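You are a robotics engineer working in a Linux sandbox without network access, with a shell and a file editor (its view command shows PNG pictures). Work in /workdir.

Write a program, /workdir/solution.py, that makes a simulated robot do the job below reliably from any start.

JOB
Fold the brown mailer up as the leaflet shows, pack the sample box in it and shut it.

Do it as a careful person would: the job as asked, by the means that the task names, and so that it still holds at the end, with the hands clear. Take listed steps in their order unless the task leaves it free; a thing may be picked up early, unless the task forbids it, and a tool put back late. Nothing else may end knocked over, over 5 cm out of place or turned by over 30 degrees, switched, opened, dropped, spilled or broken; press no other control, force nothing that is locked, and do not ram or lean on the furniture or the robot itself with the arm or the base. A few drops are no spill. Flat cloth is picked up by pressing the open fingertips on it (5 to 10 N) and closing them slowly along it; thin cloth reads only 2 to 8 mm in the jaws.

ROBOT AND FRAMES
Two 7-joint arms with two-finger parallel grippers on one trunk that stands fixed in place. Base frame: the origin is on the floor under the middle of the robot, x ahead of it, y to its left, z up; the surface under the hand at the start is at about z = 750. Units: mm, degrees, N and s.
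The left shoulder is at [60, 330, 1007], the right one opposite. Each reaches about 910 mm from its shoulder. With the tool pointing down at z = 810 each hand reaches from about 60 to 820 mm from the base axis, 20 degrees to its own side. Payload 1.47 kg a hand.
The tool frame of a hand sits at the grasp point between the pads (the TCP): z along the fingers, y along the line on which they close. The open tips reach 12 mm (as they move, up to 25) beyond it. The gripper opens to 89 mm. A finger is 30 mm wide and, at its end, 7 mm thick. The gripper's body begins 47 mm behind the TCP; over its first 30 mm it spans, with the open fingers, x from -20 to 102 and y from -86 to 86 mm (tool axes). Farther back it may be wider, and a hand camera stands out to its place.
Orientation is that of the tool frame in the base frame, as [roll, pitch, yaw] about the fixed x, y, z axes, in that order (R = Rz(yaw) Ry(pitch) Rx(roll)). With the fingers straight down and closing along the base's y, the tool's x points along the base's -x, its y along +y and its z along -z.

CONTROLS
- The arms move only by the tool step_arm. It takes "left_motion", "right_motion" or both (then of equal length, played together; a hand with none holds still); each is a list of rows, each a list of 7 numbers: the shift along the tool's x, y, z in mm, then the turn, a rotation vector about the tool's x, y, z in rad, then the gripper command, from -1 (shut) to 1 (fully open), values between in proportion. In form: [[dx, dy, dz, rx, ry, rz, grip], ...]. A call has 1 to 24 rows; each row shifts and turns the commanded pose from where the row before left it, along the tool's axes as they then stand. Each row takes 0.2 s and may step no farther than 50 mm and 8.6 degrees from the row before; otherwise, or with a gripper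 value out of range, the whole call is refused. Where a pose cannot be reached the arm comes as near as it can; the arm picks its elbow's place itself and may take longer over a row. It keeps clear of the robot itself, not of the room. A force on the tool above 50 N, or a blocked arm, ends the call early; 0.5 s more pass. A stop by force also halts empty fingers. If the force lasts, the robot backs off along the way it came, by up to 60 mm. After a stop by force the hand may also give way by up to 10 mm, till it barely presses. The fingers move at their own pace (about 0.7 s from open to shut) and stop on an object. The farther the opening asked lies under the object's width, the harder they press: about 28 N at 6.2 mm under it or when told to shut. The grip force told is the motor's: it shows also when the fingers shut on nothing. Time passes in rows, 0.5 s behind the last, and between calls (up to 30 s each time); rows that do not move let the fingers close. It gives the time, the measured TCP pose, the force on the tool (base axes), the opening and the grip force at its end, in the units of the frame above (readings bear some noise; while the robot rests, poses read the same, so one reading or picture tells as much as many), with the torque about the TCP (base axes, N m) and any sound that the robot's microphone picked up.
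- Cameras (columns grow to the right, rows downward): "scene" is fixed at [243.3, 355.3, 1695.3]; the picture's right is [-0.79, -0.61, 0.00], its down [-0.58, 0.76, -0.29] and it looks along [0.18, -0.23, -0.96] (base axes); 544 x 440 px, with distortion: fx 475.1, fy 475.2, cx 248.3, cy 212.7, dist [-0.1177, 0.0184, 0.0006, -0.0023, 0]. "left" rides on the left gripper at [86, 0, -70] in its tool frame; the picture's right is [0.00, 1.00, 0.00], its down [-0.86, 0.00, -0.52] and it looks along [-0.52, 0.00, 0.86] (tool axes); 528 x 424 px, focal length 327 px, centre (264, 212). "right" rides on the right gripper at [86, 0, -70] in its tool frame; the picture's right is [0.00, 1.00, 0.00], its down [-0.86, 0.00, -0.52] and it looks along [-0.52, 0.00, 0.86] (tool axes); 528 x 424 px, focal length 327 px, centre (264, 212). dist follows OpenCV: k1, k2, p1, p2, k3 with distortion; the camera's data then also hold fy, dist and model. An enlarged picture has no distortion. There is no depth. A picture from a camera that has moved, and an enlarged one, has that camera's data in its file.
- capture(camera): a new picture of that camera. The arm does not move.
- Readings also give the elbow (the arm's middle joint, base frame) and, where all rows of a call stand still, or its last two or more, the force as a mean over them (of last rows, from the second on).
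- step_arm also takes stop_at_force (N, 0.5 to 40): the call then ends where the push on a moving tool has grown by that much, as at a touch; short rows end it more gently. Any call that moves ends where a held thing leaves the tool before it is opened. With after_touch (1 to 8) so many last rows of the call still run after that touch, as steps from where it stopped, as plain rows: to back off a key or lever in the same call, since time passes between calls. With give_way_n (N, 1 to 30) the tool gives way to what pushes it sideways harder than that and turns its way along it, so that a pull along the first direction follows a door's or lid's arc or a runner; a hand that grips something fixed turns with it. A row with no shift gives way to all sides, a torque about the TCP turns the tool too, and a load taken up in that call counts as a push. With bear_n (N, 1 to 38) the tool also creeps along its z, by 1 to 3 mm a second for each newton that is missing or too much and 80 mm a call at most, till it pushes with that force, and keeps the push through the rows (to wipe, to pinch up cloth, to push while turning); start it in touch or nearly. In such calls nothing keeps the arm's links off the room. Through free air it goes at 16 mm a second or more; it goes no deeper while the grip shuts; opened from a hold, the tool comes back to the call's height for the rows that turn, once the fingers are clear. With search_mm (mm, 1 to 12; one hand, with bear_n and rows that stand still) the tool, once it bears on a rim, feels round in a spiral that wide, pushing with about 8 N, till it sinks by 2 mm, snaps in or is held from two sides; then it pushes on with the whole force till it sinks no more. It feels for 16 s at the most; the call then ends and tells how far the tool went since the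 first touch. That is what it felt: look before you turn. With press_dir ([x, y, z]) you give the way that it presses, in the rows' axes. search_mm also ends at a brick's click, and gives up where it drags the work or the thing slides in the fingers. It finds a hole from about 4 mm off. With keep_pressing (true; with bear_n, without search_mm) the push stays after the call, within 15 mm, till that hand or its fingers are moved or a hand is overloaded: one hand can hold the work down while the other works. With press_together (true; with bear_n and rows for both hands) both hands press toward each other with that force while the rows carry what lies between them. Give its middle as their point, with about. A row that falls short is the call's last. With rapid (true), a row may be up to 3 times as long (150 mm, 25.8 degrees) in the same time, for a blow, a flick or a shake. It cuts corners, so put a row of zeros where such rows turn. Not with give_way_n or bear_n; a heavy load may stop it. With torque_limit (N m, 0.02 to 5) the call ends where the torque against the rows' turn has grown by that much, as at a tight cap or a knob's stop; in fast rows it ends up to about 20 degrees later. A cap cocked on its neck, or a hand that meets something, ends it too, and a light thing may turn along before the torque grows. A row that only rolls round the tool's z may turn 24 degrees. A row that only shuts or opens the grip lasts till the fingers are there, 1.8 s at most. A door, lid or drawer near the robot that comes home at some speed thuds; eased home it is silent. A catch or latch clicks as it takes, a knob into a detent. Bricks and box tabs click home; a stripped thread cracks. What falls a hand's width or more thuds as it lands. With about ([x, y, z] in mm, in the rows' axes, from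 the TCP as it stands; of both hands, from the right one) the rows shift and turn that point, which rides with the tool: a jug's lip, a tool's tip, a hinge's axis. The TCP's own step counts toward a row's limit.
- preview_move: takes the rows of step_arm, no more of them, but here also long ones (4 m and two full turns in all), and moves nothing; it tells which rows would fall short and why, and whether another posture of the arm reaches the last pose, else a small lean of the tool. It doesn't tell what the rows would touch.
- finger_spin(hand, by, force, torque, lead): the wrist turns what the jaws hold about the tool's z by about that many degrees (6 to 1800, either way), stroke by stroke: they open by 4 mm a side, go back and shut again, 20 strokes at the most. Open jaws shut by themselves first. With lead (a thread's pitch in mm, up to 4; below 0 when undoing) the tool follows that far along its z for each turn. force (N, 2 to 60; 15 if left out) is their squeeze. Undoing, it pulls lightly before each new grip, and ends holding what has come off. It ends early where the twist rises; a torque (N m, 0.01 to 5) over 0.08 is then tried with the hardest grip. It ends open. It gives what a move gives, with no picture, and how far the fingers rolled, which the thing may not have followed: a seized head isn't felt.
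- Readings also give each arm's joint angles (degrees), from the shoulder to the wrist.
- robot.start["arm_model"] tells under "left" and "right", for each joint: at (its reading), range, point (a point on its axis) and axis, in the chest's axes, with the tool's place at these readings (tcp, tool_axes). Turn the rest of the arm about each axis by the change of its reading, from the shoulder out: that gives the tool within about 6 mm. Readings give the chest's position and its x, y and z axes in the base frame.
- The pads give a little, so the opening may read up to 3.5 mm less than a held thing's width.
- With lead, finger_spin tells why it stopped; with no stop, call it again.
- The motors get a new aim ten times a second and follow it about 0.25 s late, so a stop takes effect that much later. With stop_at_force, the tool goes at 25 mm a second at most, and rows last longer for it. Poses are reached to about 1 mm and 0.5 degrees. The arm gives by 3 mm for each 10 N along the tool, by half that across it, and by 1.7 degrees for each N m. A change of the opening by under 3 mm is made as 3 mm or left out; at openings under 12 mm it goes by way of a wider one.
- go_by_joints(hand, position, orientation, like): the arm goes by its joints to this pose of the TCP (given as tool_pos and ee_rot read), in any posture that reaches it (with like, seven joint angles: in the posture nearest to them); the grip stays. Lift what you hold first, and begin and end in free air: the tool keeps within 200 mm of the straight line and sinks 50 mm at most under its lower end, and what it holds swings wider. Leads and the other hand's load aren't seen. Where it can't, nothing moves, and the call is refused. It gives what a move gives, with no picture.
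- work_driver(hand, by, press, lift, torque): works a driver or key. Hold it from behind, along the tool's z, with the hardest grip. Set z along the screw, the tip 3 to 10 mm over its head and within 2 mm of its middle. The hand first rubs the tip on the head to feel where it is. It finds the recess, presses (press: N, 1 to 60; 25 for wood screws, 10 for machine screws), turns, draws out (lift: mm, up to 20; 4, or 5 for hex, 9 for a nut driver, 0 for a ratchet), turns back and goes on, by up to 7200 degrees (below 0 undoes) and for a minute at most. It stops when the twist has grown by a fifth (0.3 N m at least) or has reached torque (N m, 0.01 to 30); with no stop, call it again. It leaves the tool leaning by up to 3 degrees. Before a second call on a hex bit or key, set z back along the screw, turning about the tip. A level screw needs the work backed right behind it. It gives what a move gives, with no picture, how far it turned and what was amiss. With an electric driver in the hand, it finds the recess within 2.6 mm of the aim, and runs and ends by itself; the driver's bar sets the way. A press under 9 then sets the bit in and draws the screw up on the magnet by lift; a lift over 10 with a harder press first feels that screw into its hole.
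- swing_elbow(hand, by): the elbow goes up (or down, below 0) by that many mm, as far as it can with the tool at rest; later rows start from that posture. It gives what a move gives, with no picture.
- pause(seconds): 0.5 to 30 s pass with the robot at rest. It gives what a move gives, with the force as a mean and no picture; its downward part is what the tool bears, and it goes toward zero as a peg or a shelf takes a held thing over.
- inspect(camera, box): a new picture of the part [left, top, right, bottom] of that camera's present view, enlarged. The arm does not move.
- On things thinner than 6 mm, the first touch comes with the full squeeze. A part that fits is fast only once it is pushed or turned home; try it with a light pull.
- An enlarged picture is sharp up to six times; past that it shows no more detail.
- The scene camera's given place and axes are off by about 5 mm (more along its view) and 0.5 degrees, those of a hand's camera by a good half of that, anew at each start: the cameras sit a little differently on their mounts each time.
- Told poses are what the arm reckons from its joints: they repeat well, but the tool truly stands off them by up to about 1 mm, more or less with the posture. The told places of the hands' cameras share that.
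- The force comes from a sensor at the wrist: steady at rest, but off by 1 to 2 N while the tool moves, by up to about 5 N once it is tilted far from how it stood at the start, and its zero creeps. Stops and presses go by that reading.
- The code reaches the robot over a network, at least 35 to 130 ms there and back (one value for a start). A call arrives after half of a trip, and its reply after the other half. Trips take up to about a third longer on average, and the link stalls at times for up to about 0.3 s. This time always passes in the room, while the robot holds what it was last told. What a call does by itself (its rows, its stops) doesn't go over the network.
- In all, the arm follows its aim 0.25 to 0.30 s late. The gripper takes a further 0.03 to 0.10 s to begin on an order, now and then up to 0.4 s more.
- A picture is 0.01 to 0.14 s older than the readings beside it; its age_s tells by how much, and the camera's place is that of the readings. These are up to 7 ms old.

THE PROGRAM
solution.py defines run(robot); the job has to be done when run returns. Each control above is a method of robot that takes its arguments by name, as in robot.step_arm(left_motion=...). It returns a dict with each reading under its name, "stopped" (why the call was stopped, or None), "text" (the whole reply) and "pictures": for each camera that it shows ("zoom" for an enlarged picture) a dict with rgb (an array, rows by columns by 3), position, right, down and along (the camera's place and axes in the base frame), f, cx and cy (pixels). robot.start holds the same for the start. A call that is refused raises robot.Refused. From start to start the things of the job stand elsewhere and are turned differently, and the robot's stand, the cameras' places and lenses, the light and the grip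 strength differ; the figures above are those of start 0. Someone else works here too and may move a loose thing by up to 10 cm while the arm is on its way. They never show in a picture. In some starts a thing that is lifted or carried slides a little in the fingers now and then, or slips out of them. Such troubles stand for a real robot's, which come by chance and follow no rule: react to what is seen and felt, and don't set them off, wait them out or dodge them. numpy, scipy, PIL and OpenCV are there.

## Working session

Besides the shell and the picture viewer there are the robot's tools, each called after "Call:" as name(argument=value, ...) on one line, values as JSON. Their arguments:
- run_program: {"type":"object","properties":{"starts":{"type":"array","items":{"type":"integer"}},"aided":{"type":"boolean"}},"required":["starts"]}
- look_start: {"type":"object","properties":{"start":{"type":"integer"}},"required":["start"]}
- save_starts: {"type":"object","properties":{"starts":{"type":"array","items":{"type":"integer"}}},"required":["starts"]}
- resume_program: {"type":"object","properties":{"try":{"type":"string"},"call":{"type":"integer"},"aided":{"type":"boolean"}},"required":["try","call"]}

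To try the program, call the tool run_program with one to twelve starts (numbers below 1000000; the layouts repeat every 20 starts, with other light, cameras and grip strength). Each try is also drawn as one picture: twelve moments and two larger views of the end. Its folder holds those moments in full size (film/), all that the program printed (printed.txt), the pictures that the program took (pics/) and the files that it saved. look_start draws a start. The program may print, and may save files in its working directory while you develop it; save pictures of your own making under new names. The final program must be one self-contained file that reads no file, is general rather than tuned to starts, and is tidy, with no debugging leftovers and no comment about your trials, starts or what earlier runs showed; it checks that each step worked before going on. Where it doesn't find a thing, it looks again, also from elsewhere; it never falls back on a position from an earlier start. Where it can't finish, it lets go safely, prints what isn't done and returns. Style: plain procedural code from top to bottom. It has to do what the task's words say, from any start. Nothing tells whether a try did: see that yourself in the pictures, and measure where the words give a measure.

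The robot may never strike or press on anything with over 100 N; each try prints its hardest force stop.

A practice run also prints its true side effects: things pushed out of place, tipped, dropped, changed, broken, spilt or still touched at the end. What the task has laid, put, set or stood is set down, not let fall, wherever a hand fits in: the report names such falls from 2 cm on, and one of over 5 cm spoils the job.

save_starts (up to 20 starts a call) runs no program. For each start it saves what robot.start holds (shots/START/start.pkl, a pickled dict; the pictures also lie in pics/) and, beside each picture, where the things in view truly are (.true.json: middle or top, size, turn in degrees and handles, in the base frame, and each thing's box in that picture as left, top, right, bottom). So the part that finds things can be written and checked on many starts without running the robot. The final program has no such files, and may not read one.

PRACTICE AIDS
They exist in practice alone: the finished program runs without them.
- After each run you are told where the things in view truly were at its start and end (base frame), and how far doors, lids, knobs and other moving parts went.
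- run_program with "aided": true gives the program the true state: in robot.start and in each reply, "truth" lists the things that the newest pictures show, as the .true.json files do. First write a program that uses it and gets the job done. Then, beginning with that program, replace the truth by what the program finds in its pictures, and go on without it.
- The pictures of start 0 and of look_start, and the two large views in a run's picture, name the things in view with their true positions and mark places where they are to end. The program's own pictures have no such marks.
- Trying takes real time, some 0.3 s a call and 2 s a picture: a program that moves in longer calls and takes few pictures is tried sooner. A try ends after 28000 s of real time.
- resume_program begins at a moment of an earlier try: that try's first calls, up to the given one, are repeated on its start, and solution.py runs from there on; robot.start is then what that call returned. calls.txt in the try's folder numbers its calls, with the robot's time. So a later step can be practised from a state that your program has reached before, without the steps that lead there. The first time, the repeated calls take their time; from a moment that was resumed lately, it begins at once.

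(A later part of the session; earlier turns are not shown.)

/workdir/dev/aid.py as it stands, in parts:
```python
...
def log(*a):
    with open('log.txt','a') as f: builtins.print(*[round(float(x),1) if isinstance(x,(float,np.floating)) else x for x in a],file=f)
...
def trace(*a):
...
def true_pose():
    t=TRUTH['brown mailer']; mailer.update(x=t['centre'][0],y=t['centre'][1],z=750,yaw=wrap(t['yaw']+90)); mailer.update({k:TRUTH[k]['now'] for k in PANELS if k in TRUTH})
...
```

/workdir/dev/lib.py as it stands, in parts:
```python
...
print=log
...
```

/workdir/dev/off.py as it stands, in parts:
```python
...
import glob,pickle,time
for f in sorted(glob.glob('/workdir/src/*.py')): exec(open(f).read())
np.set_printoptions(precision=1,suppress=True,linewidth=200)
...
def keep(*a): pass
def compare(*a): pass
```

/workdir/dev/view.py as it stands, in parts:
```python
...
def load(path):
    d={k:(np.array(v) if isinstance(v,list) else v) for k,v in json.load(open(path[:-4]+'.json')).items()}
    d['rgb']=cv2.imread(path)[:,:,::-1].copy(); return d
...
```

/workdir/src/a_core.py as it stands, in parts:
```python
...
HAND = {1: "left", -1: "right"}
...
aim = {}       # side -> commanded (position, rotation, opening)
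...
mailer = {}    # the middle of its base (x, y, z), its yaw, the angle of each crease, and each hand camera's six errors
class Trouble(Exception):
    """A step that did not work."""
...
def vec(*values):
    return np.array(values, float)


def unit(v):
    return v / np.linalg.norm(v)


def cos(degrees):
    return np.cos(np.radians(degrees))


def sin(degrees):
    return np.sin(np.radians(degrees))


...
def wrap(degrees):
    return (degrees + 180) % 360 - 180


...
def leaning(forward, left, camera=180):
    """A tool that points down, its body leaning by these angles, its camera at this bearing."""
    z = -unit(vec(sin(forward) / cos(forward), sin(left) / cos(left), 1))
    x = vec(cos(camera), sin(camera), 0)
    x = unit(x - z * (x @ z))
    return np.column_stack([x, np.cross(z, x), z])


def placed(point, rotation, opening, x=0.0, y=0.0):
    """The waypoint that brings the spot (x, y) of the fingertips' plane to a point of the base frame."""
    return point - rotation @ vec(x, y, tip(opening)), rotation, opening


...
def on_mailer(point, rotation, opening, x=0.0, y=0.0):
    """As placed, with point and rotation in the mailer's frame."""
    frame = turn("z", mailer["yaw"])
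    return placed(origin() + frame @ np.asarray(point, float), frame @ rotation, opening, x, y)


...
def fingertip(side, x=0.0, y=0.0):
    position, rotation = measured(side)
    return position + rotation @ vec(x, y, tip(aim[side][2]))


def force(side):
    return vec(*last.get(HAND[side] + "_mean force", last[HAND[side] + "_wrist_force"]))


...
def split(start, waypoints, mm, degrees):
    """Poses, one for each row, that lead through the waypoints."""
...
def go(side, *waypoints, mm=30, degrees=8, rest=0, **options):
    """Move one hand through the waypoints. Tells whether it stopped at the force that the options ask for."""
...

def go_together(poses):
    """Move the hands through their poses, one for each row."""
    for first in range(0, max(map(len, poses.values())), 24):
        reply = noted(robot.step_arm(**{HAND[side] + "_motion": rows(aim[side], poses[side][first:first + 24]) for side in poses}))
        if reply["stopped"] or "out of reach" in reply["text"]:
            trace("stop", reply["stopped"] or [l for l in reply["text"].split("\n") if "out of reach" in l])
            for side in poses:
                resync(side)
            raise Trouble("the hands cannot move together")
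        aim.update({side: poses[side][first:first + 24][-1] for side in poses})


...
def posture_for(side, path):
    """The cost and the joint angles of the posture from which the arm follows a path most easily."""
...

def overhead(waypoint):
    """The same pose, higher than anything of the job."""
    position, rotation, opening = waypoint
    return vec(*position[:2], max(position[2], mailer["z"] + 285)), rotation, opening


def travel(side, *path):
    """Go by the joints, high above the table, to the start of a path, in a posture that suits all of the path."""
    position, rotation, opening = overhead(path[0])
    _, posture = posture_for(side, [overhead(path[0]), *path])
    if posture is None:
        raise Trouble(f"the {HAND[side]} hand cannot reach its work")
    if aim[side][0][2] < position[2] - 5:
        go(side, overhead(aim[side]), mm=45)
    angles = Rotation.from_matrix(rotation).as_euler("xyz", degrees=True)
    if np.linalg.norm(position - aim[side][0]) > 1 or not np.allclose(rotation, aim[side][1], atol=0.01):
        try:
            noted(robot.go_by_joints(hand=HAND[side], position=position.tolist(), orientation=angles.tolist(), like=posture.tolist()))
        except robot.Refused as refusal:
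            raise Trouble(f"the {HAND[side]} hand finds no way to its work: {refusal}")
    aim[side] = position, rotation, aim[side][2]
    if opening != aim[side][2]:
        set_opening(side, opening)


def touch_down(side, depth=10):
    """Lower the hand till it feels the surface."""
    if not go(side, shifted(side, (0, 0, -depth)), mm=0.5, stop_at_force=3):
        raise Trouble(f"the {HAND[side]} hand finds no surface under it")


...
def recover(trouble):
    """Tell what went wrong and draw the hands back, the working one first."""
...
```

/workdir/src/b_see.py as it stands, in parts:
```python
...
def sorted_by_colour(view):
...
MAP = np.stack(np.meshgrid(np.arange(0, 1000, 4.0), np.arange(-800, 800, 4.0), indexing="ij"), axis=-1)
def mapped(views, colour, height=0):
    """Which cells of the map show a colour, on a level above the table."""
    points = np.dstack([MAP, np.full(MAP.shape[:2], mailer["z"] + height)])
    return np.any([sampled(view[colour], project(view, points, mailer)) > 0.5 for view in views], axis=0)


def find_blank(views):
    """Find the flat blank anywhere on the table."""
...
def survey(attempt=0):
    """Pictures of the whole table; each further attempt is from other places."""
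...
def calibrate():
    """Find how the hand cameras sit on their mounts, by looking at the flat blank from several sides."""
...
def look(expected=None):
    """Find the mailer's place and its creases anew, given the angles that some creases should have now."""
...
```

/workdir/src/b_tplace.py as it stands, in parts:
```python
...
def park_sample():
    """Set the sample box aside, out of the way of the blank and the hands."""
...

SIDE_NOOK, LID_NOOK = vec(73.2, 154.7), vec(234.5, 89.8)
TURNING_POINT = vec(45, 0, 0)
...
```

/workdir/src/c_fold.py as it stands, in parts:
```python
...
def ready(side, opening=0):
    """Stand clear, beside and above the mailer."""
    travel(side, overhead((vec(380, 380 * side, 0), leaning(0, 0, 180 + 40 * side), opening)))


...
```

View /workdir/runs/048_start14/film.png

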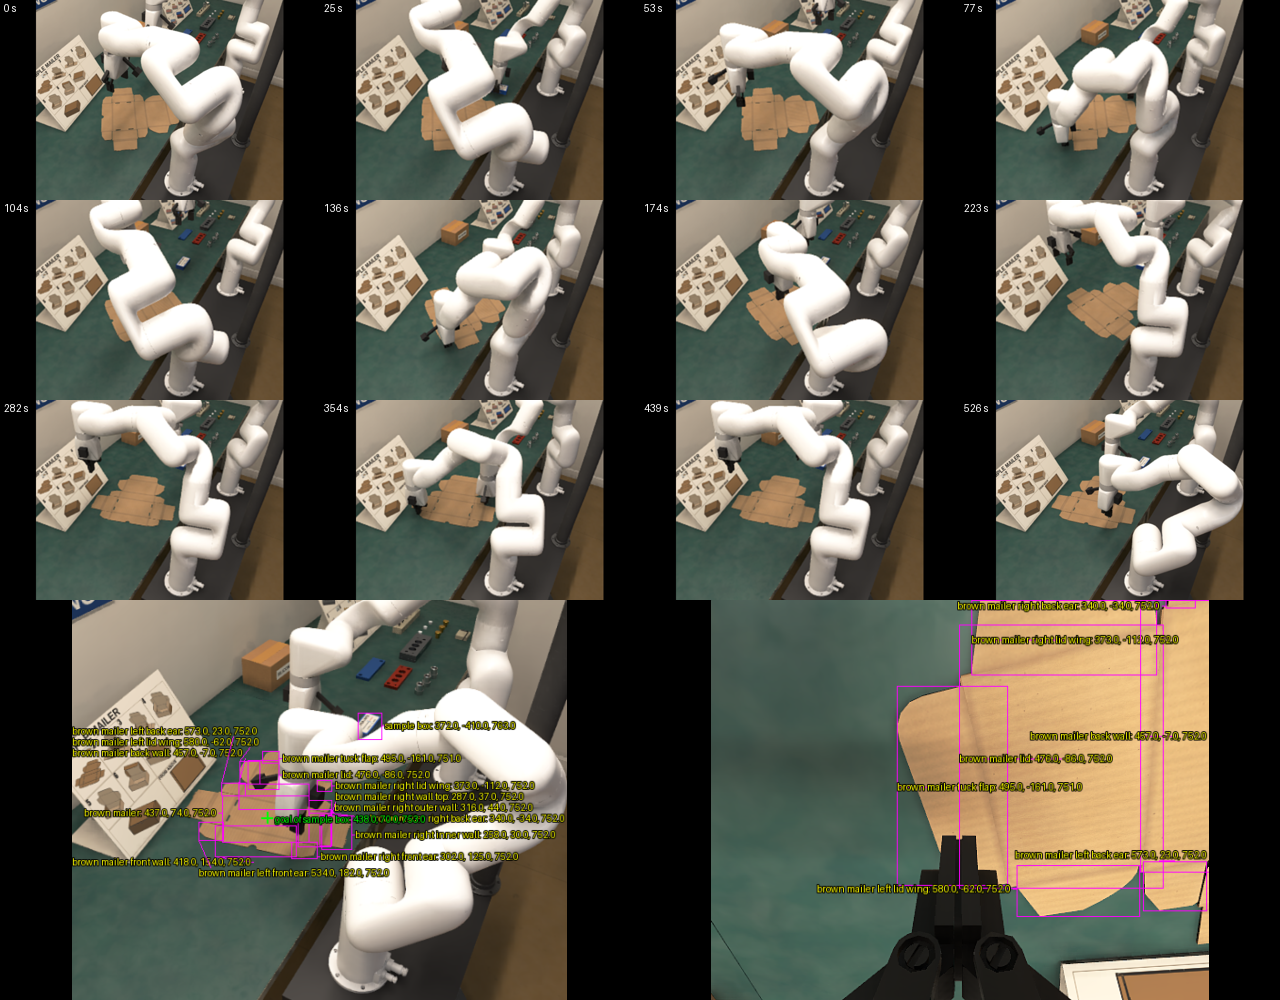

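```bash
cd /workdir; cat dev/coll.py | head -50; dev/mk <<'E'
true_pose()
ready(1)
first=True
for k,(cam,lean,h) in enumerate([(180,0,1),(180,0,.3),(135,0,1),(135,0,.3),(90,0,1),(90,0,.3),(90,-10,1),(90,10,1),(90,10,.3),(90,20,.3),(90,-20,.3),(135,-3,.5),(110,0,.5),(160,0,.5)]):
    true_pose(); v=30*(-1)**k
    R=leaning(-lean,0,cam)
    ext=max(abs((R@vec(x,y,0))[0]) for x in (-15,15) for y in (-7,7))
    sp=lambda u,z: on_mailer((u-ext,v,z),R,0)
    if first: travel(-1,sp(-120,30),sp(-120,0)); first=False
    go(-1,sp(-120,30)); go(-1,sp(-120,7),mm=10,rest=1)
    touch_down(-1,16)
    z=fingertip(-1)[2]-750
    go(-1,sp(-120,z+h),rest=1)
    f0=force(-1)
    go(-1,sp(-109.7+12,z+h),mm=5,rest=2)
    trace((cam,lean,h),'touch %.1f'%z,'now %.1f'%(fingertip(-1)[2]-750),force(-1)-f0)
    go(-1,sp(-109.7+8,z+h+3),sp(-109.7+8,30),mm=10)
E
```

```text
import sys; sys.path.insert(0,'/workdir/dev')
from lib import *
import builtins; print=builtins.print
def mir(p): return [(u,-v) for u,v in p][::-1]
def sym(p): return p+mir(p)
PAN={'base':(None,None,sym([(-56.5,98),(56.5,98)])),
 'F':('base',('u',-56.5,1),sym([(-109.7,95.5),(-56.5,95.5)])),
 'B':('base',('u',56.5,-1),sym([(56.5,95.5),(110,95.5)])),
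 'Lid':('B',('u',110,-1),sym([(110,88),(219.5,88)])),
 'T':('Lid',('u',219.5,-1),sym([(219.5,82.8),(245,82.8),(260,76),(266.7,60)]))}
ear=[(3.3,94.5),(3.3,143.7),(7.3,147.7),(35.5,147.7),(49.5,123),(51,94.5)]
for s,c in ((1,'l'),(-1,'r')):
    f=(lambda p:p) if s>0 else mir
    PAN[c+'FE']=('F',('v',94.5*s,s),f([(-56.5-a,v) for a,v in ear]))
    PAN[c+'BE']=('B',('v',94.5*s,s),f([(56.5+a,v) for a,v in ear]))
    PAN[c+'O']=('base',('v',98*s,s),f([(-58.2,98),(-58.2,151.5),(58.2,151.5),(58.2,98)]))
    PAN[c+'W']=(c+'O',('v',151.5*s,s),f([(-54.2,151.5),(-54.2,158),(54.2,158),(54.2,151.5)]))
    PAN[c+'I']=(c+'W',('v',158*s,s),f([(-54,158),(-51,209.7),(-40,212.7),(40,212.7),(51,209.7),(54,158)]))
    PAN[c+'G']=('Lid',('v',87*s,s),f([(112.5,87),(114,93),(124,109),(137,120),(159,131.3),(198,131.3),(213,87)]))
def frames(ang):
    F={}
    for k,(par,h,poly) in PAN.items():
        if par is None: F[k]=(A(0,0,0),np.eye(3)); continue
        t,R=F[par]; a=ang.get(k,0)*h[2]
        r=Ry(a) if h[0]=='u' else Rx(a); c=A(h[1],0,1.4) if h[0]=='u' else A(0,h[1],1.4)
        F[k]=(t+R@(c-r@c),R@r)
    return F
def boxpts(x,y,z,s=3):
    g=[np.linspace(a,b,max(2,int(abs(b-a)/s)+1)) for a,b in (x,y,z)]
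    P=np.stack(np.meshgrid(*g,indexing='ij'),-1); m=np.ones(P.shape[:3],bool); m[1:-1,1:-1,1:-1]=False
    return P[m]
def bar(a,b,r,hx):
    out=[]
    for t in np.linspace(0,1,12):
        c=a+(b-a)*t
        for th in np.linspace(0,2*np.pi,12,endpoint=False):
            for x in np.linspace(-hx,hx,7): out.append((x,c[0]+r*np.cos(th),c[1]+r*np.sin(th)))
    return np.array(out)
import functools
@functools.lru_cache(None)
def grip(w):
    t=tip(w); h=w/2; G={}
    for s,n in ((1,'+'),(-1,'-')):
        m=A(1,s,1)
        G['pad'+n]=boxpts((-15,15),(h,h+7),(t-40,t),1.5)*m
        G['back'+n]=boxpts((-7.5,7.5),(h+7,h+13.5),(t-40,t-9))*m
        G['link'+n]=np.vstack([bar(A(h+11,t-46),A(h+26,t-61),7.5,8),bar(A(h+11,t-46),A(20,-76),5.5,15)])*m
        k=A(h+26,t-61); d=unit(k-A(35,-91)); e=k+A(d[1],-d[0])*18-d*10
        G['knuck'+n]=np.vstack([bar(k,e,7,7),bar(e,A(35,-91),6,7)])*m
    b=boxpts((-1,1),(-52,52),(-155,-47),4); b=np.vstack([boxpts((-25,25),(-52,52),(-155,-47),4)])
```

Call:
run_program(starts=[10], aided=true)

```text
start 10: the program ran to its end; ended at 19 s after 9 calls; force stops 0; side effects: none; picture: runs/049_start10/film.png
truly, at the start (base frame, mm): brown mailer middle [356.0, 41.0, 751.0], turned -87.0 degrees; sample box middle [395.0, -272.0, 763.0], turned -69.0 degrees; brown mailer inside top [360.0, 41.0, 753.0], turned -87.0 degrees; brown mailer left back ear middle [431.0, 165.0, 751.0], turned to 0.0 degrees (shut 90.0, open 0.0); brown mailer left lid wing middle [515.0, 156.0, 751.0], turned to 0.0 degrees (shut 90.0, open 0.0); brown mailer left outer wall middle [349.0, 166.0, 751.0], turned to -0.0 degrees (shut 90.0, open 0.0); brown mailer left wall top middle [347.0, 196.0, 751.0], turned to 0.0 degrees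 (shut 90.0, open 0.0); brown mailer left inner wall middle [346.0, 225.0, 751.0], turned to 0.0 degrees (shut 90.0, open 0.0); brown mailer back wall middle [439.0, 45.0, 751.0], turned to -0.0 degrees (shut 90.0, open 0.0); brown mailer lid middle [520.0, 50.0, 751.0], turned to -0.0 degrees (shut 90.0, open 0.0); brown mailer left front ear middle [267.0, 156.0, 751.0], turned to -0.0 degrees (shut 90.0, open 0.0); brown mailer tuck flap middle [597.0, 54.0, 751.0], turned to -0.0 degrees (shut 90.0, open 0.0); brown mailer front wall middle [273.0, 36.0, 751.0], turned to 0.0 degrees (shut 90.0, open 0.0); brown mailer right inner wall middle [366.0, -143.0, 751.0], turned to 0.0 degrees (shut 90.0, open 0.0); brown mailer right wall top middle [364.0, -114.0, 751.0], turned to 0.0 degrees (shut 90.0, open 0.0); brown mailer right back ear middle [444.0, -74.0, 751.0], turned to 0.0 degrees (shut 90.0, open 0.0)
truly, at the end (base frame, mm): brown mailer middle [356.0, 41.0, 751.0], turned -87.0 degrees; sample box middle [395.0, -272.0, 763.0], turned -69.0 degrees; brown mailer inside top [360.0, 41.0, 753.0], turned -87.0 degrees; brown mailer front wall middle [273.0, 36.0, 751.0], turned to 0.0 degrees (shut 90.0, open 0.0); brown mailer left front ear middle [267.0, 156.0, 751.0], turned to -0.0 degrees (shut 90.0, open 0.0); brown mailer right front ear middle [280.0, -83.0, 751.0], turned to -0.0 degrees (shut 90.0, open 0.0); brown mailer left outer wall middle [349.0, 166.0, 751.0], turned to -0.0 degrees (shut 90.0, open 0.0); brown mailer left wall top middle [347.0, 196.0, 751.0], turned to 0.0 degrees (shut 90.0, open 0.0); brown mailer left inner wall middle [346.0, 225.0, 751.0], turned to 0.0 degrees (shut 90.0, open 0.0); brown mailer right outer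 wall middle [362.0, -84.0, 751.0], turned to -0.0 degrees (shut 90.0, open 0.0); brown mailer back wall middle [439.0, 45.0, 751.0], turned to -0.0 degrees (shut 90.0, open 0.0); brown mailer right wall top middle [364.0, -114.0, 751.0], turned to 0.0 degrees (shut 90.0, open 0.0); brown mailer left back ear middle [431.0, 165.0, 751.0], turned to 0.0 degrees (shut 90.0, open 0.0); brown mailer right inner wall middle [366.0, -143.0, 751.0], turned to 0.0 degrees (shut 90.0, open 0.0); brown mailer right back ear middle [444.0, -74.0, 751.0], turned to 0.0 degrees (shut 90.0, open 0.0); brown mailer lid middle [520.0, 50.0, 751.0], turned to -0.0 degrees (shut 90.0, open 0.0)
truly, parts that move: brown mailer left back ear turns from 90 (shut) to 0 (open) degrees: 0 at the start, 0 to 0 on the way, 0 at the end; brown mailer left lid wing turns from 90 (shut) to 0 (open) degrees: 0 at the start, 0 to 0 on the way, 0 at the end; brown mailer left outer wall turns from 90 (shut) to 0 (open) degrees: -0 at the start, -0 to -0 on the way, -0 at the end; brown mailer left wall top turns from 90 (shut) to 0 (open) degrees: 0 at the start, 0 to 0 on the way, 0 at the end; brown mailer left inner wall turns from 90 (shut) to 0 (open) degrees: 0 at the start, 0 to 0 on the way, 0 at the end; brown mailer back wall turns from 90 (shut) to 0 (open) degrees: -0 at the start, -0 to -0 on the way, -0 at the end; brown mailer lid turns from 90 (shut) to 0 (open) degrees: -0 at the start, -0 to -0 on the way, -0 at the end; brown mailer left front ear turns from 90 (shut) to 0 (open) degrees: -0 at the start, -0 to -0 on the way, -0 at the end
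```

```bash
cd /workdir; dev/l
```

```text
runs/049_start10
TROUBLE the right hand finds no surface under it
19s end d0,0,-0,0||
```

Call:
resume_program(try="048_start10", call=131, aided=true)

```text
start 10: the program ran to its end; ended at 407 s after 88 calls; force stops 0; side effects: pk mailer front is still touched; picture: runs/050_start10/film.png
truly, at the start (base frame, mm): brown mailer middle [356.0, 41.0, 751.0], turned -87.0 degrees; sample box middle [395.0, -272.0, 763.0], turned -69.0 degrees; brown mailer inside top [360.0, 41.0, 753.0], turned -87.0 degrees; brown mailer left back ear middle [431.0, 165.0, 751.0], turned to 0.0 degrees (shut 90.0, open 0.0); brown mailer left lid wing middle [515.0, 156.0, 751.0], turned to 0.0 degrees (shut 90.0, open 0.0); brown mailer left outer wall middle [349.0, 166.0, 751.0], turned to -0.0 degrees (shut 90.0, open 0.0); brown mailer left wall top middle [347.0, 196.0, 751.0], turned to 0.0 degrees (shut 90.0, open 0.0); brown mailer left inner wall middle [346.0, 225.0, 751.0], turned to 0.0 degrees (shut 90.0, open 0.0); brown mailer back wall middle [439.0, 45.0, 751.0], turned to -0.0 degrees (shut 90.0, open 0.0); brown mailer lid middle [520.0, 50.0, 751.0], turned to -0.0 degrees (shut 90.0, open 0.0); brown mailer left front ear middle [267.0, 156.0, 751.0], turned to -0.0 degrees (shut 90.0, open 0.0); brown mailer tuck flap middle [597.0, 54.0, 751.0], turned to -0.0 degrees (shut 90.0, open 0.0); brown mailer front wall middle [273.0, 36.0, 751.0], turned to 0.0 degrees (shut 90.0, open 0.0); brown mailer right inner wall middle [366.0, -143.0, 751.0], turned to 0.0 degrees (shut 90.0, open 0.0); brown mailer right wall top middle [364.0, -114.0, 751.0], turned to 0.0 degrees (shut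 90.0, open 0.0); brown mailer right back ear middle [444.0, -74.0, 751.0], turned to 0.0 degrees (shut 90.0, open 0.0)
truly, at the end (base frame, mm): brown mailer middle [491.0, 7.0, 764.0], turned -88.0 degrees; sample box middle [376.0, -404.0, 763.0], turned -90.0 degrees; brown mailer inside top [496.0, 8.0, 765.0], turned -88.0 degrees; brown mailer front wall middle [410.0, 4.0, 776.0], turned to 0.7 degrees (shut 90.0, open 0.0); brown mailer right front ear middle [416.0, -115.0, 776.0], turned to 0.0 degrees (shut 90.0, open 0.0); brown mailer right outer wall middle [497.0, -117.0, 764.0], turned to 0.0 degrees (shut 90.0, open 0.0); brown mailer right wall top middle [498.0, -147.0, 764.0], turned to -0.2 degrees (shut 90.0, open 0.0); brown mailer right inner wall middle [499.0, -177.0, 764.0], turned to 0.2 degrees (shut 90.0, open 0.0); brown mailer left outer wall middle [486.0, 132.0, 764.0], turned to 0.0 degrees (shut 90.0, open 0.0); brown mailer back wall middle [574.0, 11.0, 754.0], turned to 4.1 degrees (shut 90.0, open 0.0); brown mailer left wall top middle [485.0, 162.0, 764.0], turned to -0.1 degrees (shut 90.0, open 0.0); brown mailer right back ear middle [577.0, -109.0, 754.0], turned to 0.0 degrees (shut 90.0, open 0.0); brown mailer left inner wall middle [484.0, 191.0, 764.0], turned to 0.3 degrees (shut 90.0, open 0.0); brown mailer left back ear middle [567.0, 130.0, 754.0], turned to 0.0 degrees (shut 90.0, open 0.0); brown mailer lid middle [655.0, 14.0, 752.0], turned to 4.1 degrees (shut 90.0, open 0.0); brown mailer right lid wing middle [661.0, -92.0, 752.0], turned to 0.0 degrees (shut 90.0, open 0.0)
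truly, parts that move: brown mailer left back ear turns from 90 (shut) to 0 (open) degrees: 0 at the start, 0 to 0.1 on the way, 0 at the end; brown mailer left lid wing turns from 90 (shut) to 0 (open) degrees: 0 at the start, 0 to 0.1 on the way, 0.1 at the end; brown mailer left outer wall turns from 90 (shut) to 0 (open) degrees: -0 at the start, -0.1 to -0 on the way, 0 at the end; brown mailer left wall top turns from 90 (shut) to 0 (open) degrees: 0 at the start, -0.4 to 0.1 on the way, -0.1 at the end; brown mailer left inner wall turns from 90 (shut) to 0 (open) degrees: 0 at the start, 0 to 0.5 on the way, 0.3 at the end; brown mailer back wall turns from 90 (shut) to 0 (open) degrees: -0 at the start, -0.2 to 4.1 on the way, 4.1 at the end; brown mailer lid turns from 90 (shut) to 0 (open) degrees: -0 at the start, -0 to 4.1 on the way, 4.1 at the end; brown mailer left front ear turns from 90 (shut) to 0 (open) degrees: -0 at the start, -0 to 0.1 on the way, 0.1 at the end
```

```bash
cd /workdir; dev/l
```

```text
runs/050_start10
266s (180, 0, 1) touch 0.3 now 1.7 [-0.4  0.1  0. ] d13,-1,1,-1||
277s (180, 0, 0.3) touch 0.7 now 0.7 [-0.2 -0.2 -0.6] d13,0,1,1||
288s (135, 0, 1) touch 0.4 now 3.4 [-2.5  0.4  4.4] d1,0,1,0||R-2.6,0.4,4.7
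298s (135, 0, 0.3) touch 0.3 now 1.0 [-0.5  0.3  0.3] d12,0,1,0||
310s (90, 0, 1) touch 0.4 now 3.2 [-2.3  0.   4.1] d0,0,1,0||R-2.2,0.1,4.6
320s (90, 0, 0.3) touch 0.5 now 0.4 [-2.5 -0.2  0.7] d11,0,1,1||R-2.2,-0.5,1.1
330s (90, -10, 1) touch 1.1 now 3.6 [-2.4  0.2  4. ] d0,0,1,0||L-0.8,0.0,-0.3 R-2.1,0.4,4.0
341s (90, 10, 1) touch 1.0 now 3.6 [-2.   0.1  3.5] d0,0,1,0||L-0.7,0.0,-0.4 R-2.2,-0.3,4.2
351s (90, 10, 0.3) touch 1.0 now 3.4 [-3.3 -0.3  5.5] d0,0,1,0||L-0.8,0.0,-0.4 R-3.4,-0.5,6.3
361s (90, 20, 0.3) touch 1.8 now 4.1 [-3.2 -0.1  5. ] d0,0,1,0||R-3.8,-0.8,6.2
372s (90, -20, 0.3) touch 1.7 now 2.0 [-4.5 -0.5  1.6] d10,0,1,-1||R-4.0,0.0,1.5
383s (135, -3, 0.5) touch 1.0 now 1.1 [-3.6 -0.7  1.6] d9,2,1,1||R-3.4,-0.7,2.0
394s (110, 0, 0.5) touch 0.4 now 0.5 [-6.6 -1.4  2.3] d8,2,1,1||R-6.7,-1.5,2.9
405s (160, 0, 0.5) touch 0.2 now 0.4 [-17.1  -2.    7.7] d1,-0,1,0||R-16.9,-2.3,8.2
```

```bash
cd /workdir; cat > /tmp/v.py <<'E'
import pickle,sys,cv2,numpy as np
ims=[]
for f in sys.argv[1:]:
    d=pickle.load(open(f,'rb')); ims+= [v['rgb'][:,:,::-1] for v in d['views']]
n=min(len(ims),4) if len(ims)!=6 else 3
while len(ims)%n: ims.append(ims[0]*0)
im=np.vstack([np.hstack(ims[i:i+n]) for i in range(0,len(ims),n)])
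s=min(1,1400/im.shape[1]); cv2.imwrite('/tmp/v.png',cv2.resize(im,None,fx=s,fy=s,interpolation=cv2.INTER_AREA))
E
python /tmp/v.py runs/048_start10/look0[2-3].pkl runs/048_start18/look01.pkl runs/048_start14/look01.pkl
```

```text
(no output)
```

View /tmp/v.png

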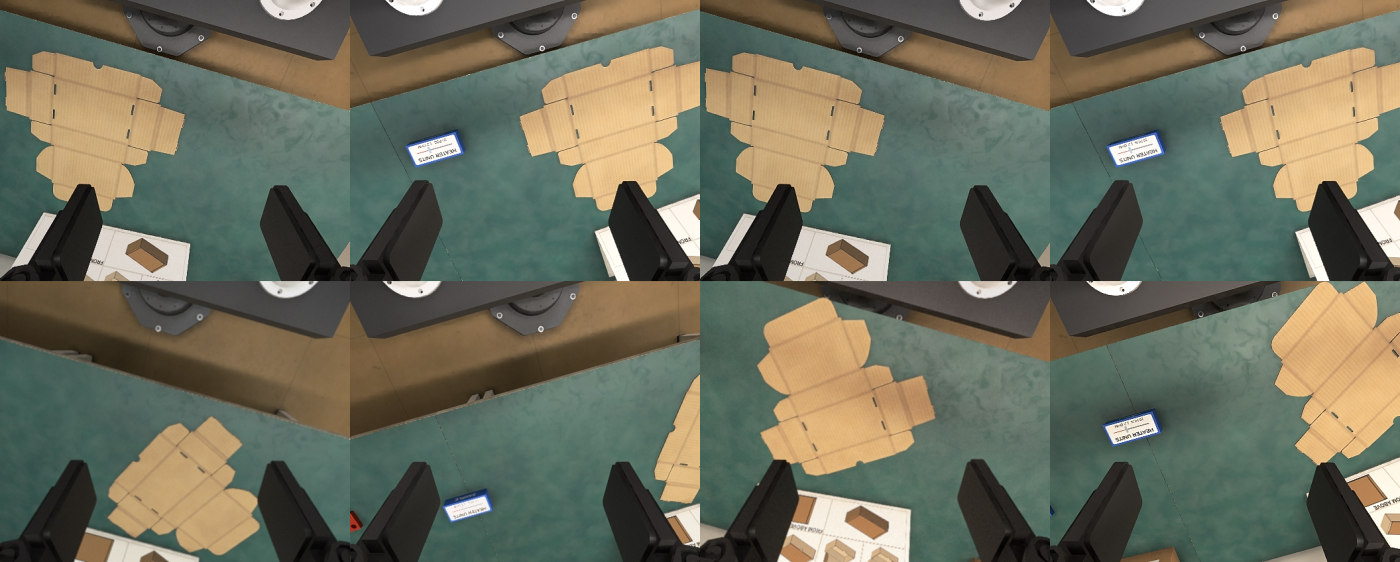

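```bash
cd /workdir; python - <<'E'
p='src/b_tplace.py'; s=open(p).read()
a=s.index('SIDE_NOOK, LID_NOOK')
new='''TURNING_POINT = 45                                      # how far behind the base's middle the blank balances
ENDS = {0: 221.7, 90: 212.7, 180: 154.7, 270: 212.7}    # the bearing of each of its four ends -> its distance


def at_end(end, camera, place, gap=0.0, height=0.0):
    """Both fingers' narrow sides at an end of the blank, when its turning point is at place (x, y, yaw)."""
    outward = vec(cos(place[2] + end), sin(place[2] + end), 0)
    point = vec(*place[:2], mailer["z"] + height) + (ENDS[end] + gap) * outward
    if end % 180:
        point -= TURNING_POINT * vec(cos(place[2]), sin(place[2]), 0)
    return placed(point, leaning(*-2 * outward[:2], place[2] + end + camera), 53, -15 * cos(camera))


def room_ahead(views, right, left):
    """How far ahead the table is clear between these two values of y."""
    white = cv2.morphologyEx(mapped(views, "white").astype(np.uint8), cv2.MORPH_OPEN, np.ones((4, 4))) > 0
    return MAP[white & (MAP[..., 1] > right) & (MAP[..., 1] < left) & (MAP[..., 0] > mailer["x"] + 100), 0].min(initial=1000)


def list_strokes(start, turning_x, goal_x):
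    """Ways to slide the blank toward its place, best first: the end for each hand, and the stations."""
    options = []
    for end in ENDS:
        bearing = wrap(start[2] + end)
        for part in (1, 0.6, 0.3) if 25 < bearing < 155 else ():
            yaw = start[2] + part * np.clip(-start[2], 35 - bearing, 145 - bearing)
            stations = [start, vec(min(start[0], turning_x), *start[1:]), vec(turning_x, 0, yaw), vec(goal_x if abs(yaw) < 5 else turning_x, 0, yaw)]
            options.append((abs(yaw), {1: end, -1: (end + 180) % 360}, stations))
        push = -vec(cos(bearing), sin(bearing), 0)
        gain = push[:2] @ (vec(turning_x, 0) - start[:2])
        if gain > 30:
            options += [(1000 - gain, {side: end}, [start, start + min(gain, 140) * push]) for side in HAND]
    return [option[1:] for option in sorted(options, key=lambda option: option[0])]


def plan_stroke(strokes, table_edge):
    """The first stroke that is within reach: each hand's end and camera bearing, and the blank's places."""
    for ends, stations in strokes:
        places = [first + part * (second - first) for first, second in zip(stations, stations[1:])
                  for part in np.linspace(0, 1, 2 + int(np.linalg.norm((second - first) * (1, 1, 4)) / 5))]
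        grips = {}
        for side, end in ends.items():
            costs = {camera: posture_for(side, [overhead(path[0]), *path, overhead(path[-1])])[0] for camera in (0, 180)
                     for path in [[at_end(end, camera, place, 12) for place in places[::8] + places[-1:]]]}
            if min(costs.values()) < np.inf and at_end(end, 0, places[0], 12)[0][0] > table_edge - 10:
                grips[side] = end, min(costs, key=costs.get)
        if len(grips) == len(ends):
            return grips, places
    raise Trouble("the hands cannot reach round the blank")


def slide_blank(grips, places):
    """Take the blank lightly between the fingers of both hands, end to end, and slide it along."""
    heights = {}
    for side in sorted(grips, key=lambda side: side * (aim[side][0][1] - at_end(*grips[side], places[0])[0][1])):
        travel(side, *[at_end(*grips[side], place, 12) for place in places[::8] + places[-1:]])
    for side, grip in grips.items():
        go(side, at_end(*grip, places[0], 12, 40))
        go(side, at_end(*grip, places[0], 12, 7), mm=10, rest=1)
        touch_down(side, 16)
        heights[side] = fingertip(side, -15 * cos(grip[1]))[2] - mailer["z"]
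    trace("landed", vec(*heights.values()))
    if np.ptp(list(heights.values())) > 2:
        raise Trouble("a finger came down on the blank")
    move = lambda steps, **options: go_together(
        {side: [at_end(*grip, place, gap, heights[side] + lift) for place, gap, lift in steps] for side, grip in grips.items()}, **options)
    move([(places[0], 12, 0.8)] * 2)
    at_rest = {side: force(side) for side in grips}
    move([(places[0], gap, 0.8) for gap in np.linspace(10, 0, 5)])
    for gap in np.arange(0, -3.6, -0.7):
        move([(places[0], gap, 0.8)] * 2)
        squeeze = np.mean([(force(side) - at_rest[side]) @ vec(cos(places[0][2] + end), sin(places[0][2] + end), 0) for side, (end, _) in grips.items()])
        trace("squeeze", gap, squeeze)
        if squeeze > 1.5:
            break
    move([(place, gap, 1.3) for place in places + places[-1:] * 2], stop_at_force=10)
    trace("slid", *[fingertip(side, -15 * cos(grip[1]))[2] - mailer["z"] - heights[side] for side, grip in grips.items()])
    move([(places[-1], 6, lift) for lift in (1.3, 1.3, 10, 30, 60, 100)])
    mailer["z"] += np.mean(list(heights.values()))


def place_blank():
    """Bring the blank squarely in front of the robot, its lid pointing away."""
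    misses = 0
    for _ in range(9):
        views = survey(misses)
        keep(views)
        if not find_blank(views):
            misses += 1
            continue
        compare(0)
        table_edge = MAP[mapped(views, "table").sum(axis=1) > 30, 0, 0].min()
        goal_x = max(min(420, room_ahead(views, -150, 150) - 285), table_edge + 135)
        turning_x = min(goal_x + TURNING_POINT, room_ahead(views, min(mailer["y"], 0) - 150, max(mailer["y"], 0) + 150) - 240)
        trace("plan", table_edge, goal_x, turning_x, vec(mailer["x"], mailer["y"], mailer["yaw"]))
        if abs(mailer["x"] - goal_x) < 10 and abs(mailer["y"]) < 25 and abs(mailer["yaw"]) < 5:
            return
        start = vec(mailer["x"] + TURNING_POINT * cos(mailer["yaw"]), mailer["y"] + TURNING_POINT * sin(mailer["yaw"]), wrap(mailer["yaw"]))
        try:
            slide_blank(*plan_stroke(list_strokes(start, turning_x, goal_x + TURNING_POINT), table_edge))
        except Trouble as trouble:
            recover(trouble)
    raise Trouble("the blank could not be brought in front of the robot")
'''
open(p,'w').write(s[:a]+new)
p='src/a_core.py'; s=open(p).read()
s=s.replace('def go_together(poses):','def go_together(poses, **options):').replace('for side in poses}))','for side in poses}, **options))')
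open(p,'w').write(s)
E
cat > /tmp/t.py <<'E'
exec(open('/workdir/dev/off.py').read())
L=[(398,281,-3),(370,182,3),(349,30,-1),(466,36,26),(469,116,30),(377,111,71),(360,218,39),(503,19,45),(426,170,-47),(459,78,-21),(356,41,3),(417,338,-25),(429,166,-30),(385,144,73),(452,137,-145),(548,136,56),(513,147,-117),(570,117,45),(593,237,64),(460,231,81)]
import json
for i,(x,y,yaw) in enumerate(L):
    d=pickle.load(open(f'/workdir/shots/{i}/start.pkl','rb'))
    views=[sorted_by_colour(dict(d['pictures'][HAND[s]],side=s)) for s in HAND]
    e=MAP[mapped(views, "table").sum(axis=1) > 20, 0, 0].min(); foot=e+440
    gx=max(min(420,foot-285),e+135); tx=min(gx+45,foot-240)
    start=vec(x+45*cos(yaw),y+45*sin(yaw),yaw); out=[]
    for k in range(5):
        try: g,p=plan_stroke(list_strokes(start,tx,gx+45),e)
        except Trouble: out.append('FAIL'); break
        start=p[-1]; out.append(f"{g} {start}")
        if abs(start[2])<5 and abs(start[1])<1: break
    print(i,e,*out)
E
python /tmp/t.py
```

```text
0 292.0 {1: (90, 0), -1: (270, 180)} [472.   0.   0.]
1 276.0 {1: (90, 0), -1: (270, 180)} [465.   0.   0.]
2 304.0 {1: (90, 0), -1: (270, 180)} [484.   0.   0.]
3 300.0 {1: (90, 180), -1: (270, 0)} [480.   0.   0.]
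4 300.0 {1: (90, 180), -1: (270, 0)} [480.   0.   0.]
5 316.0 {1: (0, 0), -1: (180, 180)} [496.   0.  35.] {1: (90, 180), -1: (270, 0)} [496.   0.   0.]
6 328.0 {1: (0, 0)} [342.8 204.   39. ] FAIL
7 296.0 {1: (90, 180), -1: (270, 180)} [476.   0.   0.]
8 340.0 {1: (180, 180), -1: (0, 0)} [520.    0.  -43.4] {1: (180, 180), -1: (0, 0)} [520.    0.  -40.9] FAIL
9 300.0 {1: (90, 0), -1: (270, 180)} [480.   0.   0.]
10 296.0 {1: (90, 0), -1: (270, 180)} [476.   0.   0.]
11 260.0 {1: (90, 0), -1: (270, 180)} [460.   0.   0.]
12 300.0 {1: (90, 0), -1: (270, 180)} [480.   0.   0.]
13 332.0 {1: (0, 0), -1: (180, 180)} [512.    0.   50.2] {1: (0, 0), -1: (180, 180)} [512.    0.   41.1] {1: (0, 0), -1: (180, 180)} [512.    0.   39.3] {1: (90, 180), -1: (270, 0)} [512.   0.   0.]
14 308.0 {1: (270, 180), -1: (90, 0)} [ 488.    0. -133.] {1: (180, 180), -1: (0, 180)} [488.   0. -35.] {1: (90, 0), -1: (270, 180)} [488.   0.   0.]
15 360.0 {1: (0, 0), -1: (180, 180)} [540.    0.   49.7] FAIL
16 320.0 {1: (180, 180), -1: (0, 180)} [500.   0. -35.] {1: (90, 0), -1: (270, 180)} [500.   0.   0.]
17 352.0 {1: (90, 180)} [641.3 109.3  45. ] FAIL
18 348.0 {1: (90, 180)} [653.6 257.5  64. ] FAIL
19 324.0 {1: (0, 0), -1: (180, 180)} [504.    0.   53.4] {1: (0, 0), -1: (180, 180)} [504.    0.   42.4] {1: (0, 0), -1: (180, 180)} [504.    0.   37.9] {1: (90, 180), -1: (270, 0)} [504.   0.   0.]
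```

```bash
cd /workdir; grep -n "^def " dev/lib.py | head -40; python - <<'E'
import pickle,numpy as np,cv2,json
out={}
for i in range(20):
    d=pickle.load(open(f'/workdir/shots/{i}/start.pkl','rb')); v=d['pictures']['scene']
    M=np.stack(np.meshgrid(np.arange(100,1000,2.),np.arange(-700,700,4.),indexing='ij'),-1); P=np.dstack([M,np.full(M.shape[:2],750.)])
    L=(P-v['position'])@np.column_stack([v['right'],v['down'],v['along']])
    K=np.array([[v['f'],0,v['cx']],[0,v.get('fy',v['f']),v['cy']],[0,0,1]])
    px=cv2.projectPoints(L.reshape(-1,3),np.zeros(3),np.zeros(3),K,np.array(v.get('dist',[0]*5),float))[0].reshape(M.shape).astype(np.float32)
    im=cv2.remap(cv2.GaussianBlur(v['rgb'],(0,0),.8),px[...,0],px[...,1],1).astype(float); r,g,b=cv2.split(im); t=r+g+b+1
    tab=(g-r>.025*t)&(g-r>6)
    e=M[tab.sum(1)>25,0,0].min()
    T=json.load(open(f'/workdir/shots/{i}/pics/000_scene.true.json')); T=T if isinstance(T,list) else T['things']
    out[i]=e
print(out)
pickle.dump(out,open('/workdir/dev/edges.pkl','wb'))
E
```

```text
5:def unit(v): v=np.asarray(v,float); return v/np.linalg.norm(v)
6:def Rz(a): return Rot.from_euler('z',a,degrees=True).as_matrix()
7:def Ry(a): return Rot.from_euler('y',a,degrees=True).as_matrix()
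8:def Rx(a): return Rot.from_euler('x',a,degrees=True).as_matrix()
9:def axes(z,x):
14:def meas(h,r=None):
17:def note(r):
22:def init(robot):
28:def G(w): return float(np.clip(w/44.35-1,-1,1))
29:def interp(a,b,n):
32:def nsteps(a,b,mm,deg):
34:def rows_of(cur,path,g):
39:def move(left=None,right=None,gl=None,gr=None,mm=40,deg=8,hold=0,**kw):
69:def snap(cam): return note(S.robot.capture(camera=cam))['pictures'][cam]
70:def zoom(cam,box): return note(S.robot.inspect(camera=cam,box=[int(b) for b in box]))['pictures']['zoom']
71:def mframe():
73:def project(pic,P):
79:def zoom_at(cam,pic,P,half):
84:def log(*a):
87:def tip(w): return 12+np.sqrt(55**2-(w/2-8.9)**2)-42.04
88:def joints(h,p,R,like=None):
95:def status(tag='',pic=None):
101:def pose(P,R,local):
104:def force(h): return np.array(S.last.get(h+'_mean force',S.last[h+'_wrist_force']))
105:def shift(h,d,**k): return move(**{h:(S.cmd[h][0]+np.asarray(d,float),S.cmd[h][1])},**k)
106:def press(hs,F,side=(0,0,0),n=3):
{0: np.float64(192.0), 1: np.float64(254.0), 2: np.float64(244.0), 3: np.float64(300.0), 4: np.float64(300.0), 5: np.float64(208.0), 6: np.float64(200.0), 7: np.float64(298.0), 8: np.float64(194.0), 9: np.float64(304.0), 10: np.float64(242.0), 11: np.float64(234.0), 12: np.float64(244.0), 13: np.float64(212.0), 14: np.float64(204.0), 15: np.float64(286.0), 16: np.float64(308.0), 17: np.float64(348.0), 18: np.float64(348.0), 19: np.float64(234.0)}
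```

```bash
cd /workdir; cat > /tmp/t.py <<'E'
exec(open('/workdir/dev/off.py').read())
L=[(398,281,-3),(370,182,3),(349,30,-1),(466,36,26),(469,116,30),(377,111,71),(360,218,39),(503,19,45),(426,170,-47),(459,78,-21),(356,41,3),(417,338,-25),(429,166,-30),(385,144,73),(452,137,-145),(548,136,56),(513,147,-117),(570,117,45),(593,237,64),(460,231,81)]
E=pickle.load(open('/workdir/dev/edges.pkl','rb'))
for i,(x,y,yaw) in enumerate(L):
  for room in (440,480):
    e=E[i]; foot=e+room
    gx=max(min(420,foot-285),e+135); tx=min(gx+45,foot-240)
    start=vec(x+45*cos(yaw),y+45*sin(yaw),yaw); out=[]
    for k in range(5):
        try: g,p=plan_stroke(list_strokes(start,tx,gx+45),e)
        except Trouble: out.append('FAIL'); break
        start=p[-1]; out.append(f"{[v[0] for v in g.values()]}{start}")
        if abs(start[2])<5 and abs(start[1])<1: break
    if len(out)>1 or 'FAIL' in out: print(i,e,*out)
E
python /tmp/t.py
```

```text
5 208.0 [0, 180][408.   0.  35.] [90, 270][408.   0.   0.]
5 208.0 [0, 180][448.   0.  35.] [90, 270][448.   0.   0.]
6 200.0 [0, 180][400.   0.  35.] [90, 270][400.   0.   0.]
6 200.0 [0, 180][440.   0.  35.] [90, 270][440.   0.   0.]
13 212.0 [0, 180][412.   0.  35.] [90, 270][412.   0.   0.]
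13 212.0 [0, 180][452.   0.  35.] [90, 270][452.   0.   0.]
14 204.0 [180, 0][404.   0. -35.] [90, 270][404.   0.   0.]
14 204.0 [180, 0][444.   0. -35.] [90, 270][444.   0.   0.]
15 286.0 [0, 180][466.   0.  35.] [90, 270][466.   0.   0.]
15 286.0 [0, 180][466.   0.  35.] [90, 270][466.   0.   0.]
16 308.0 [180, 0][488.   0. -35.] [90, 270][488.   0.   0.]
16 308.0 [180, 0][488.   0. -35.] [90, 270][488.   0.   0.]
17 348.0 [90][639.3 111.3  45. ] FAIL
17 348.0 [90][639.3 111.3  45. ] FAIL
18 348.0 [90][653.6 257.5  64. ] FAIL
18 348.0 [90][653.6 257.5  64. ] FAIL
19 234.0 [0, 180][434.   0.  35.] [90, 270][434.   0.   0.]
19 234.0 [0, 180][465.   0.  35.] [90, 270][465.   0.   0.]
```

```bash
cd /workdir; cat > /tmp/t.py <<'E'
exec(open('/workdir/dev/off.py').read())
for z in (770,850,950,1035):
  out=[]
  for b in (0,25,45):
    r=600
    while True:
        p=(vec(60+r*cos(b),-330+r*sin(b),z),leaning(0,0,90),53)
        if posture_for(-1,[p,p])[1] is None: break
        r+=5
    out.append(r-5)
  print(z,out)
E
python /tmp/t.py
```

```text
770 [725, 725, 725]
850 [715, 715, 720]
950 [695, 695, 695]
1035 [660, 665, 665]
```

```bash
cd /workdir; python - <<'E'
import re,glob
p='src/a_core.py'; s=open(p).read()
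a=s.index('def overhead'); b=s.index('def travel')
s=s[:a]+'''def overhead(side, waypoint):
    """The same pose, higher than anything of the job, and drawn in where the arm would be at full stretch."""
    position, rotation, opening = waypoint
    stretch = (position - 300 * rotation[:, 2])[:2] - vec(60, 330 * side)
    drawn_in = position[:2] - unit(stretch) * max(np.linalg.norm(stretch) - 630, 0)
    return vec(*drawn_in, max(position[2], mailer["z"] + 285)), rotation, opening


'''+s[b:]
open(p,'w').write(s)
for p in glob.glob('src/*.py')+['dev/off.py']:
    s=open(p).read()
    s=re.sub(r'overhead\((?!side, )','overhead(side, ',s)
    s=s.replace('[overhead(side, path[0]), *path, overhead(side, path[-1])]','[overhead(side, path[0]), *path]')
    open(p,'w').write(s)
E
grep -n "overhead" src/*.py | cut -c1-170; sed -i 's/if len(out)>1 or/if i>14 or/' /tmp/t.py; cat > /tmp/t.py <<'E'
exec(open('/workdir/dev/off.py').read())
L=[(398,281,-3),(370,182,3),(349,30,-1),(466,36,26),(469,116,30),(377,111,71),(360,218,39),(503,19,45),(426,170,-47),(459,78,-21),(356,41,3),(417,338,-25),(429,166,-30),(385,144,73),(452,137,-145),(548,136,56),(513,147,-117),(570,117,45),(593,237,64),(460,231,81)]
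E=pickle.load(open('/workdir/dev/edges.pkl','rb'))
for i,(x,y,yaw) in enumerate(L):
  for room in (440,480):
    e=E[i]; foot=e+room
    gx=max(min(420,foot-285),e+135); tx=min(gx+45,foot-240)
    start=vec(x+45*cos(yaw),y+45*sin(yaw),yaw); out=[]
    for k in range(5):
        try: g,p=plan_stroke(list_strokes(start,tx,gx+45),e)
        except Trouble: out.append('FAIL'); break
        start=p[-1]; out.append(f"{[v[0] for v in g.values()]}{start}")
        if abs(start[2])<5 and abs(start[1])<1: break
    if len(out)>2 or i in(17,18) or 'FAIL' in out: print(i,e,*out)
E
python /tmp/t.py
```

```text
src/a_core.py:250:def overhead(side, waypoint):
src/a_core.py:260:    position, rotation, opening = overhead(side, path[0])
src/a_core.py:261:    _, posture = posture_for(side, [overhead(side, path[0]), *path])
src/a_core.py:265:        go(side, overhead(side, aim[side]), mm=45)
src/b_tplace.py:104:            costs = {camera: posture_for(side, [overhead(side, path[0]), *path])[0] for camera in (0, 180)
src/c_fold.py:7:    travel(side, overhead(side, (vec(380, 380 * side, 0), leaning(0, 0, 180 + 40 * side), opening)))
17 348.0 [0, 180][528.   0.  35.] [90, 270][528.   0.   0.]
17 348.0 [0, 180][528.   0.  35.] [90, 270][528.   0.   0.]
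18 348.0 [0, 180][528.   0.  35.] [90, 270][528.   0.   0.]
18 348.0 [0, 180][528.   0.  35.] [90, 270][528.   0.   0.]
```

```bash
cd /workdir; dev/mk <<'E'
park_sample()
trace('parked')
place_blank()
calibrate()
look()
E
cat > dev/ll <<'E'
#!/bin/bash
# logs of all starts of the latest run
cd /workdir; n=$(ls -d runs/* | tail -1 | sed 's/_start.*//'); for d in ${n}_start*; do echo "== $d"; tail -3 $d/printed.txt | cut -c1-160; grep -v "^   ~\|${2:-zzzz}" $d/log.txt | cut -c1-${1:-170}; done
E
chmod +x dev/ll
```

```text
(no output)
```

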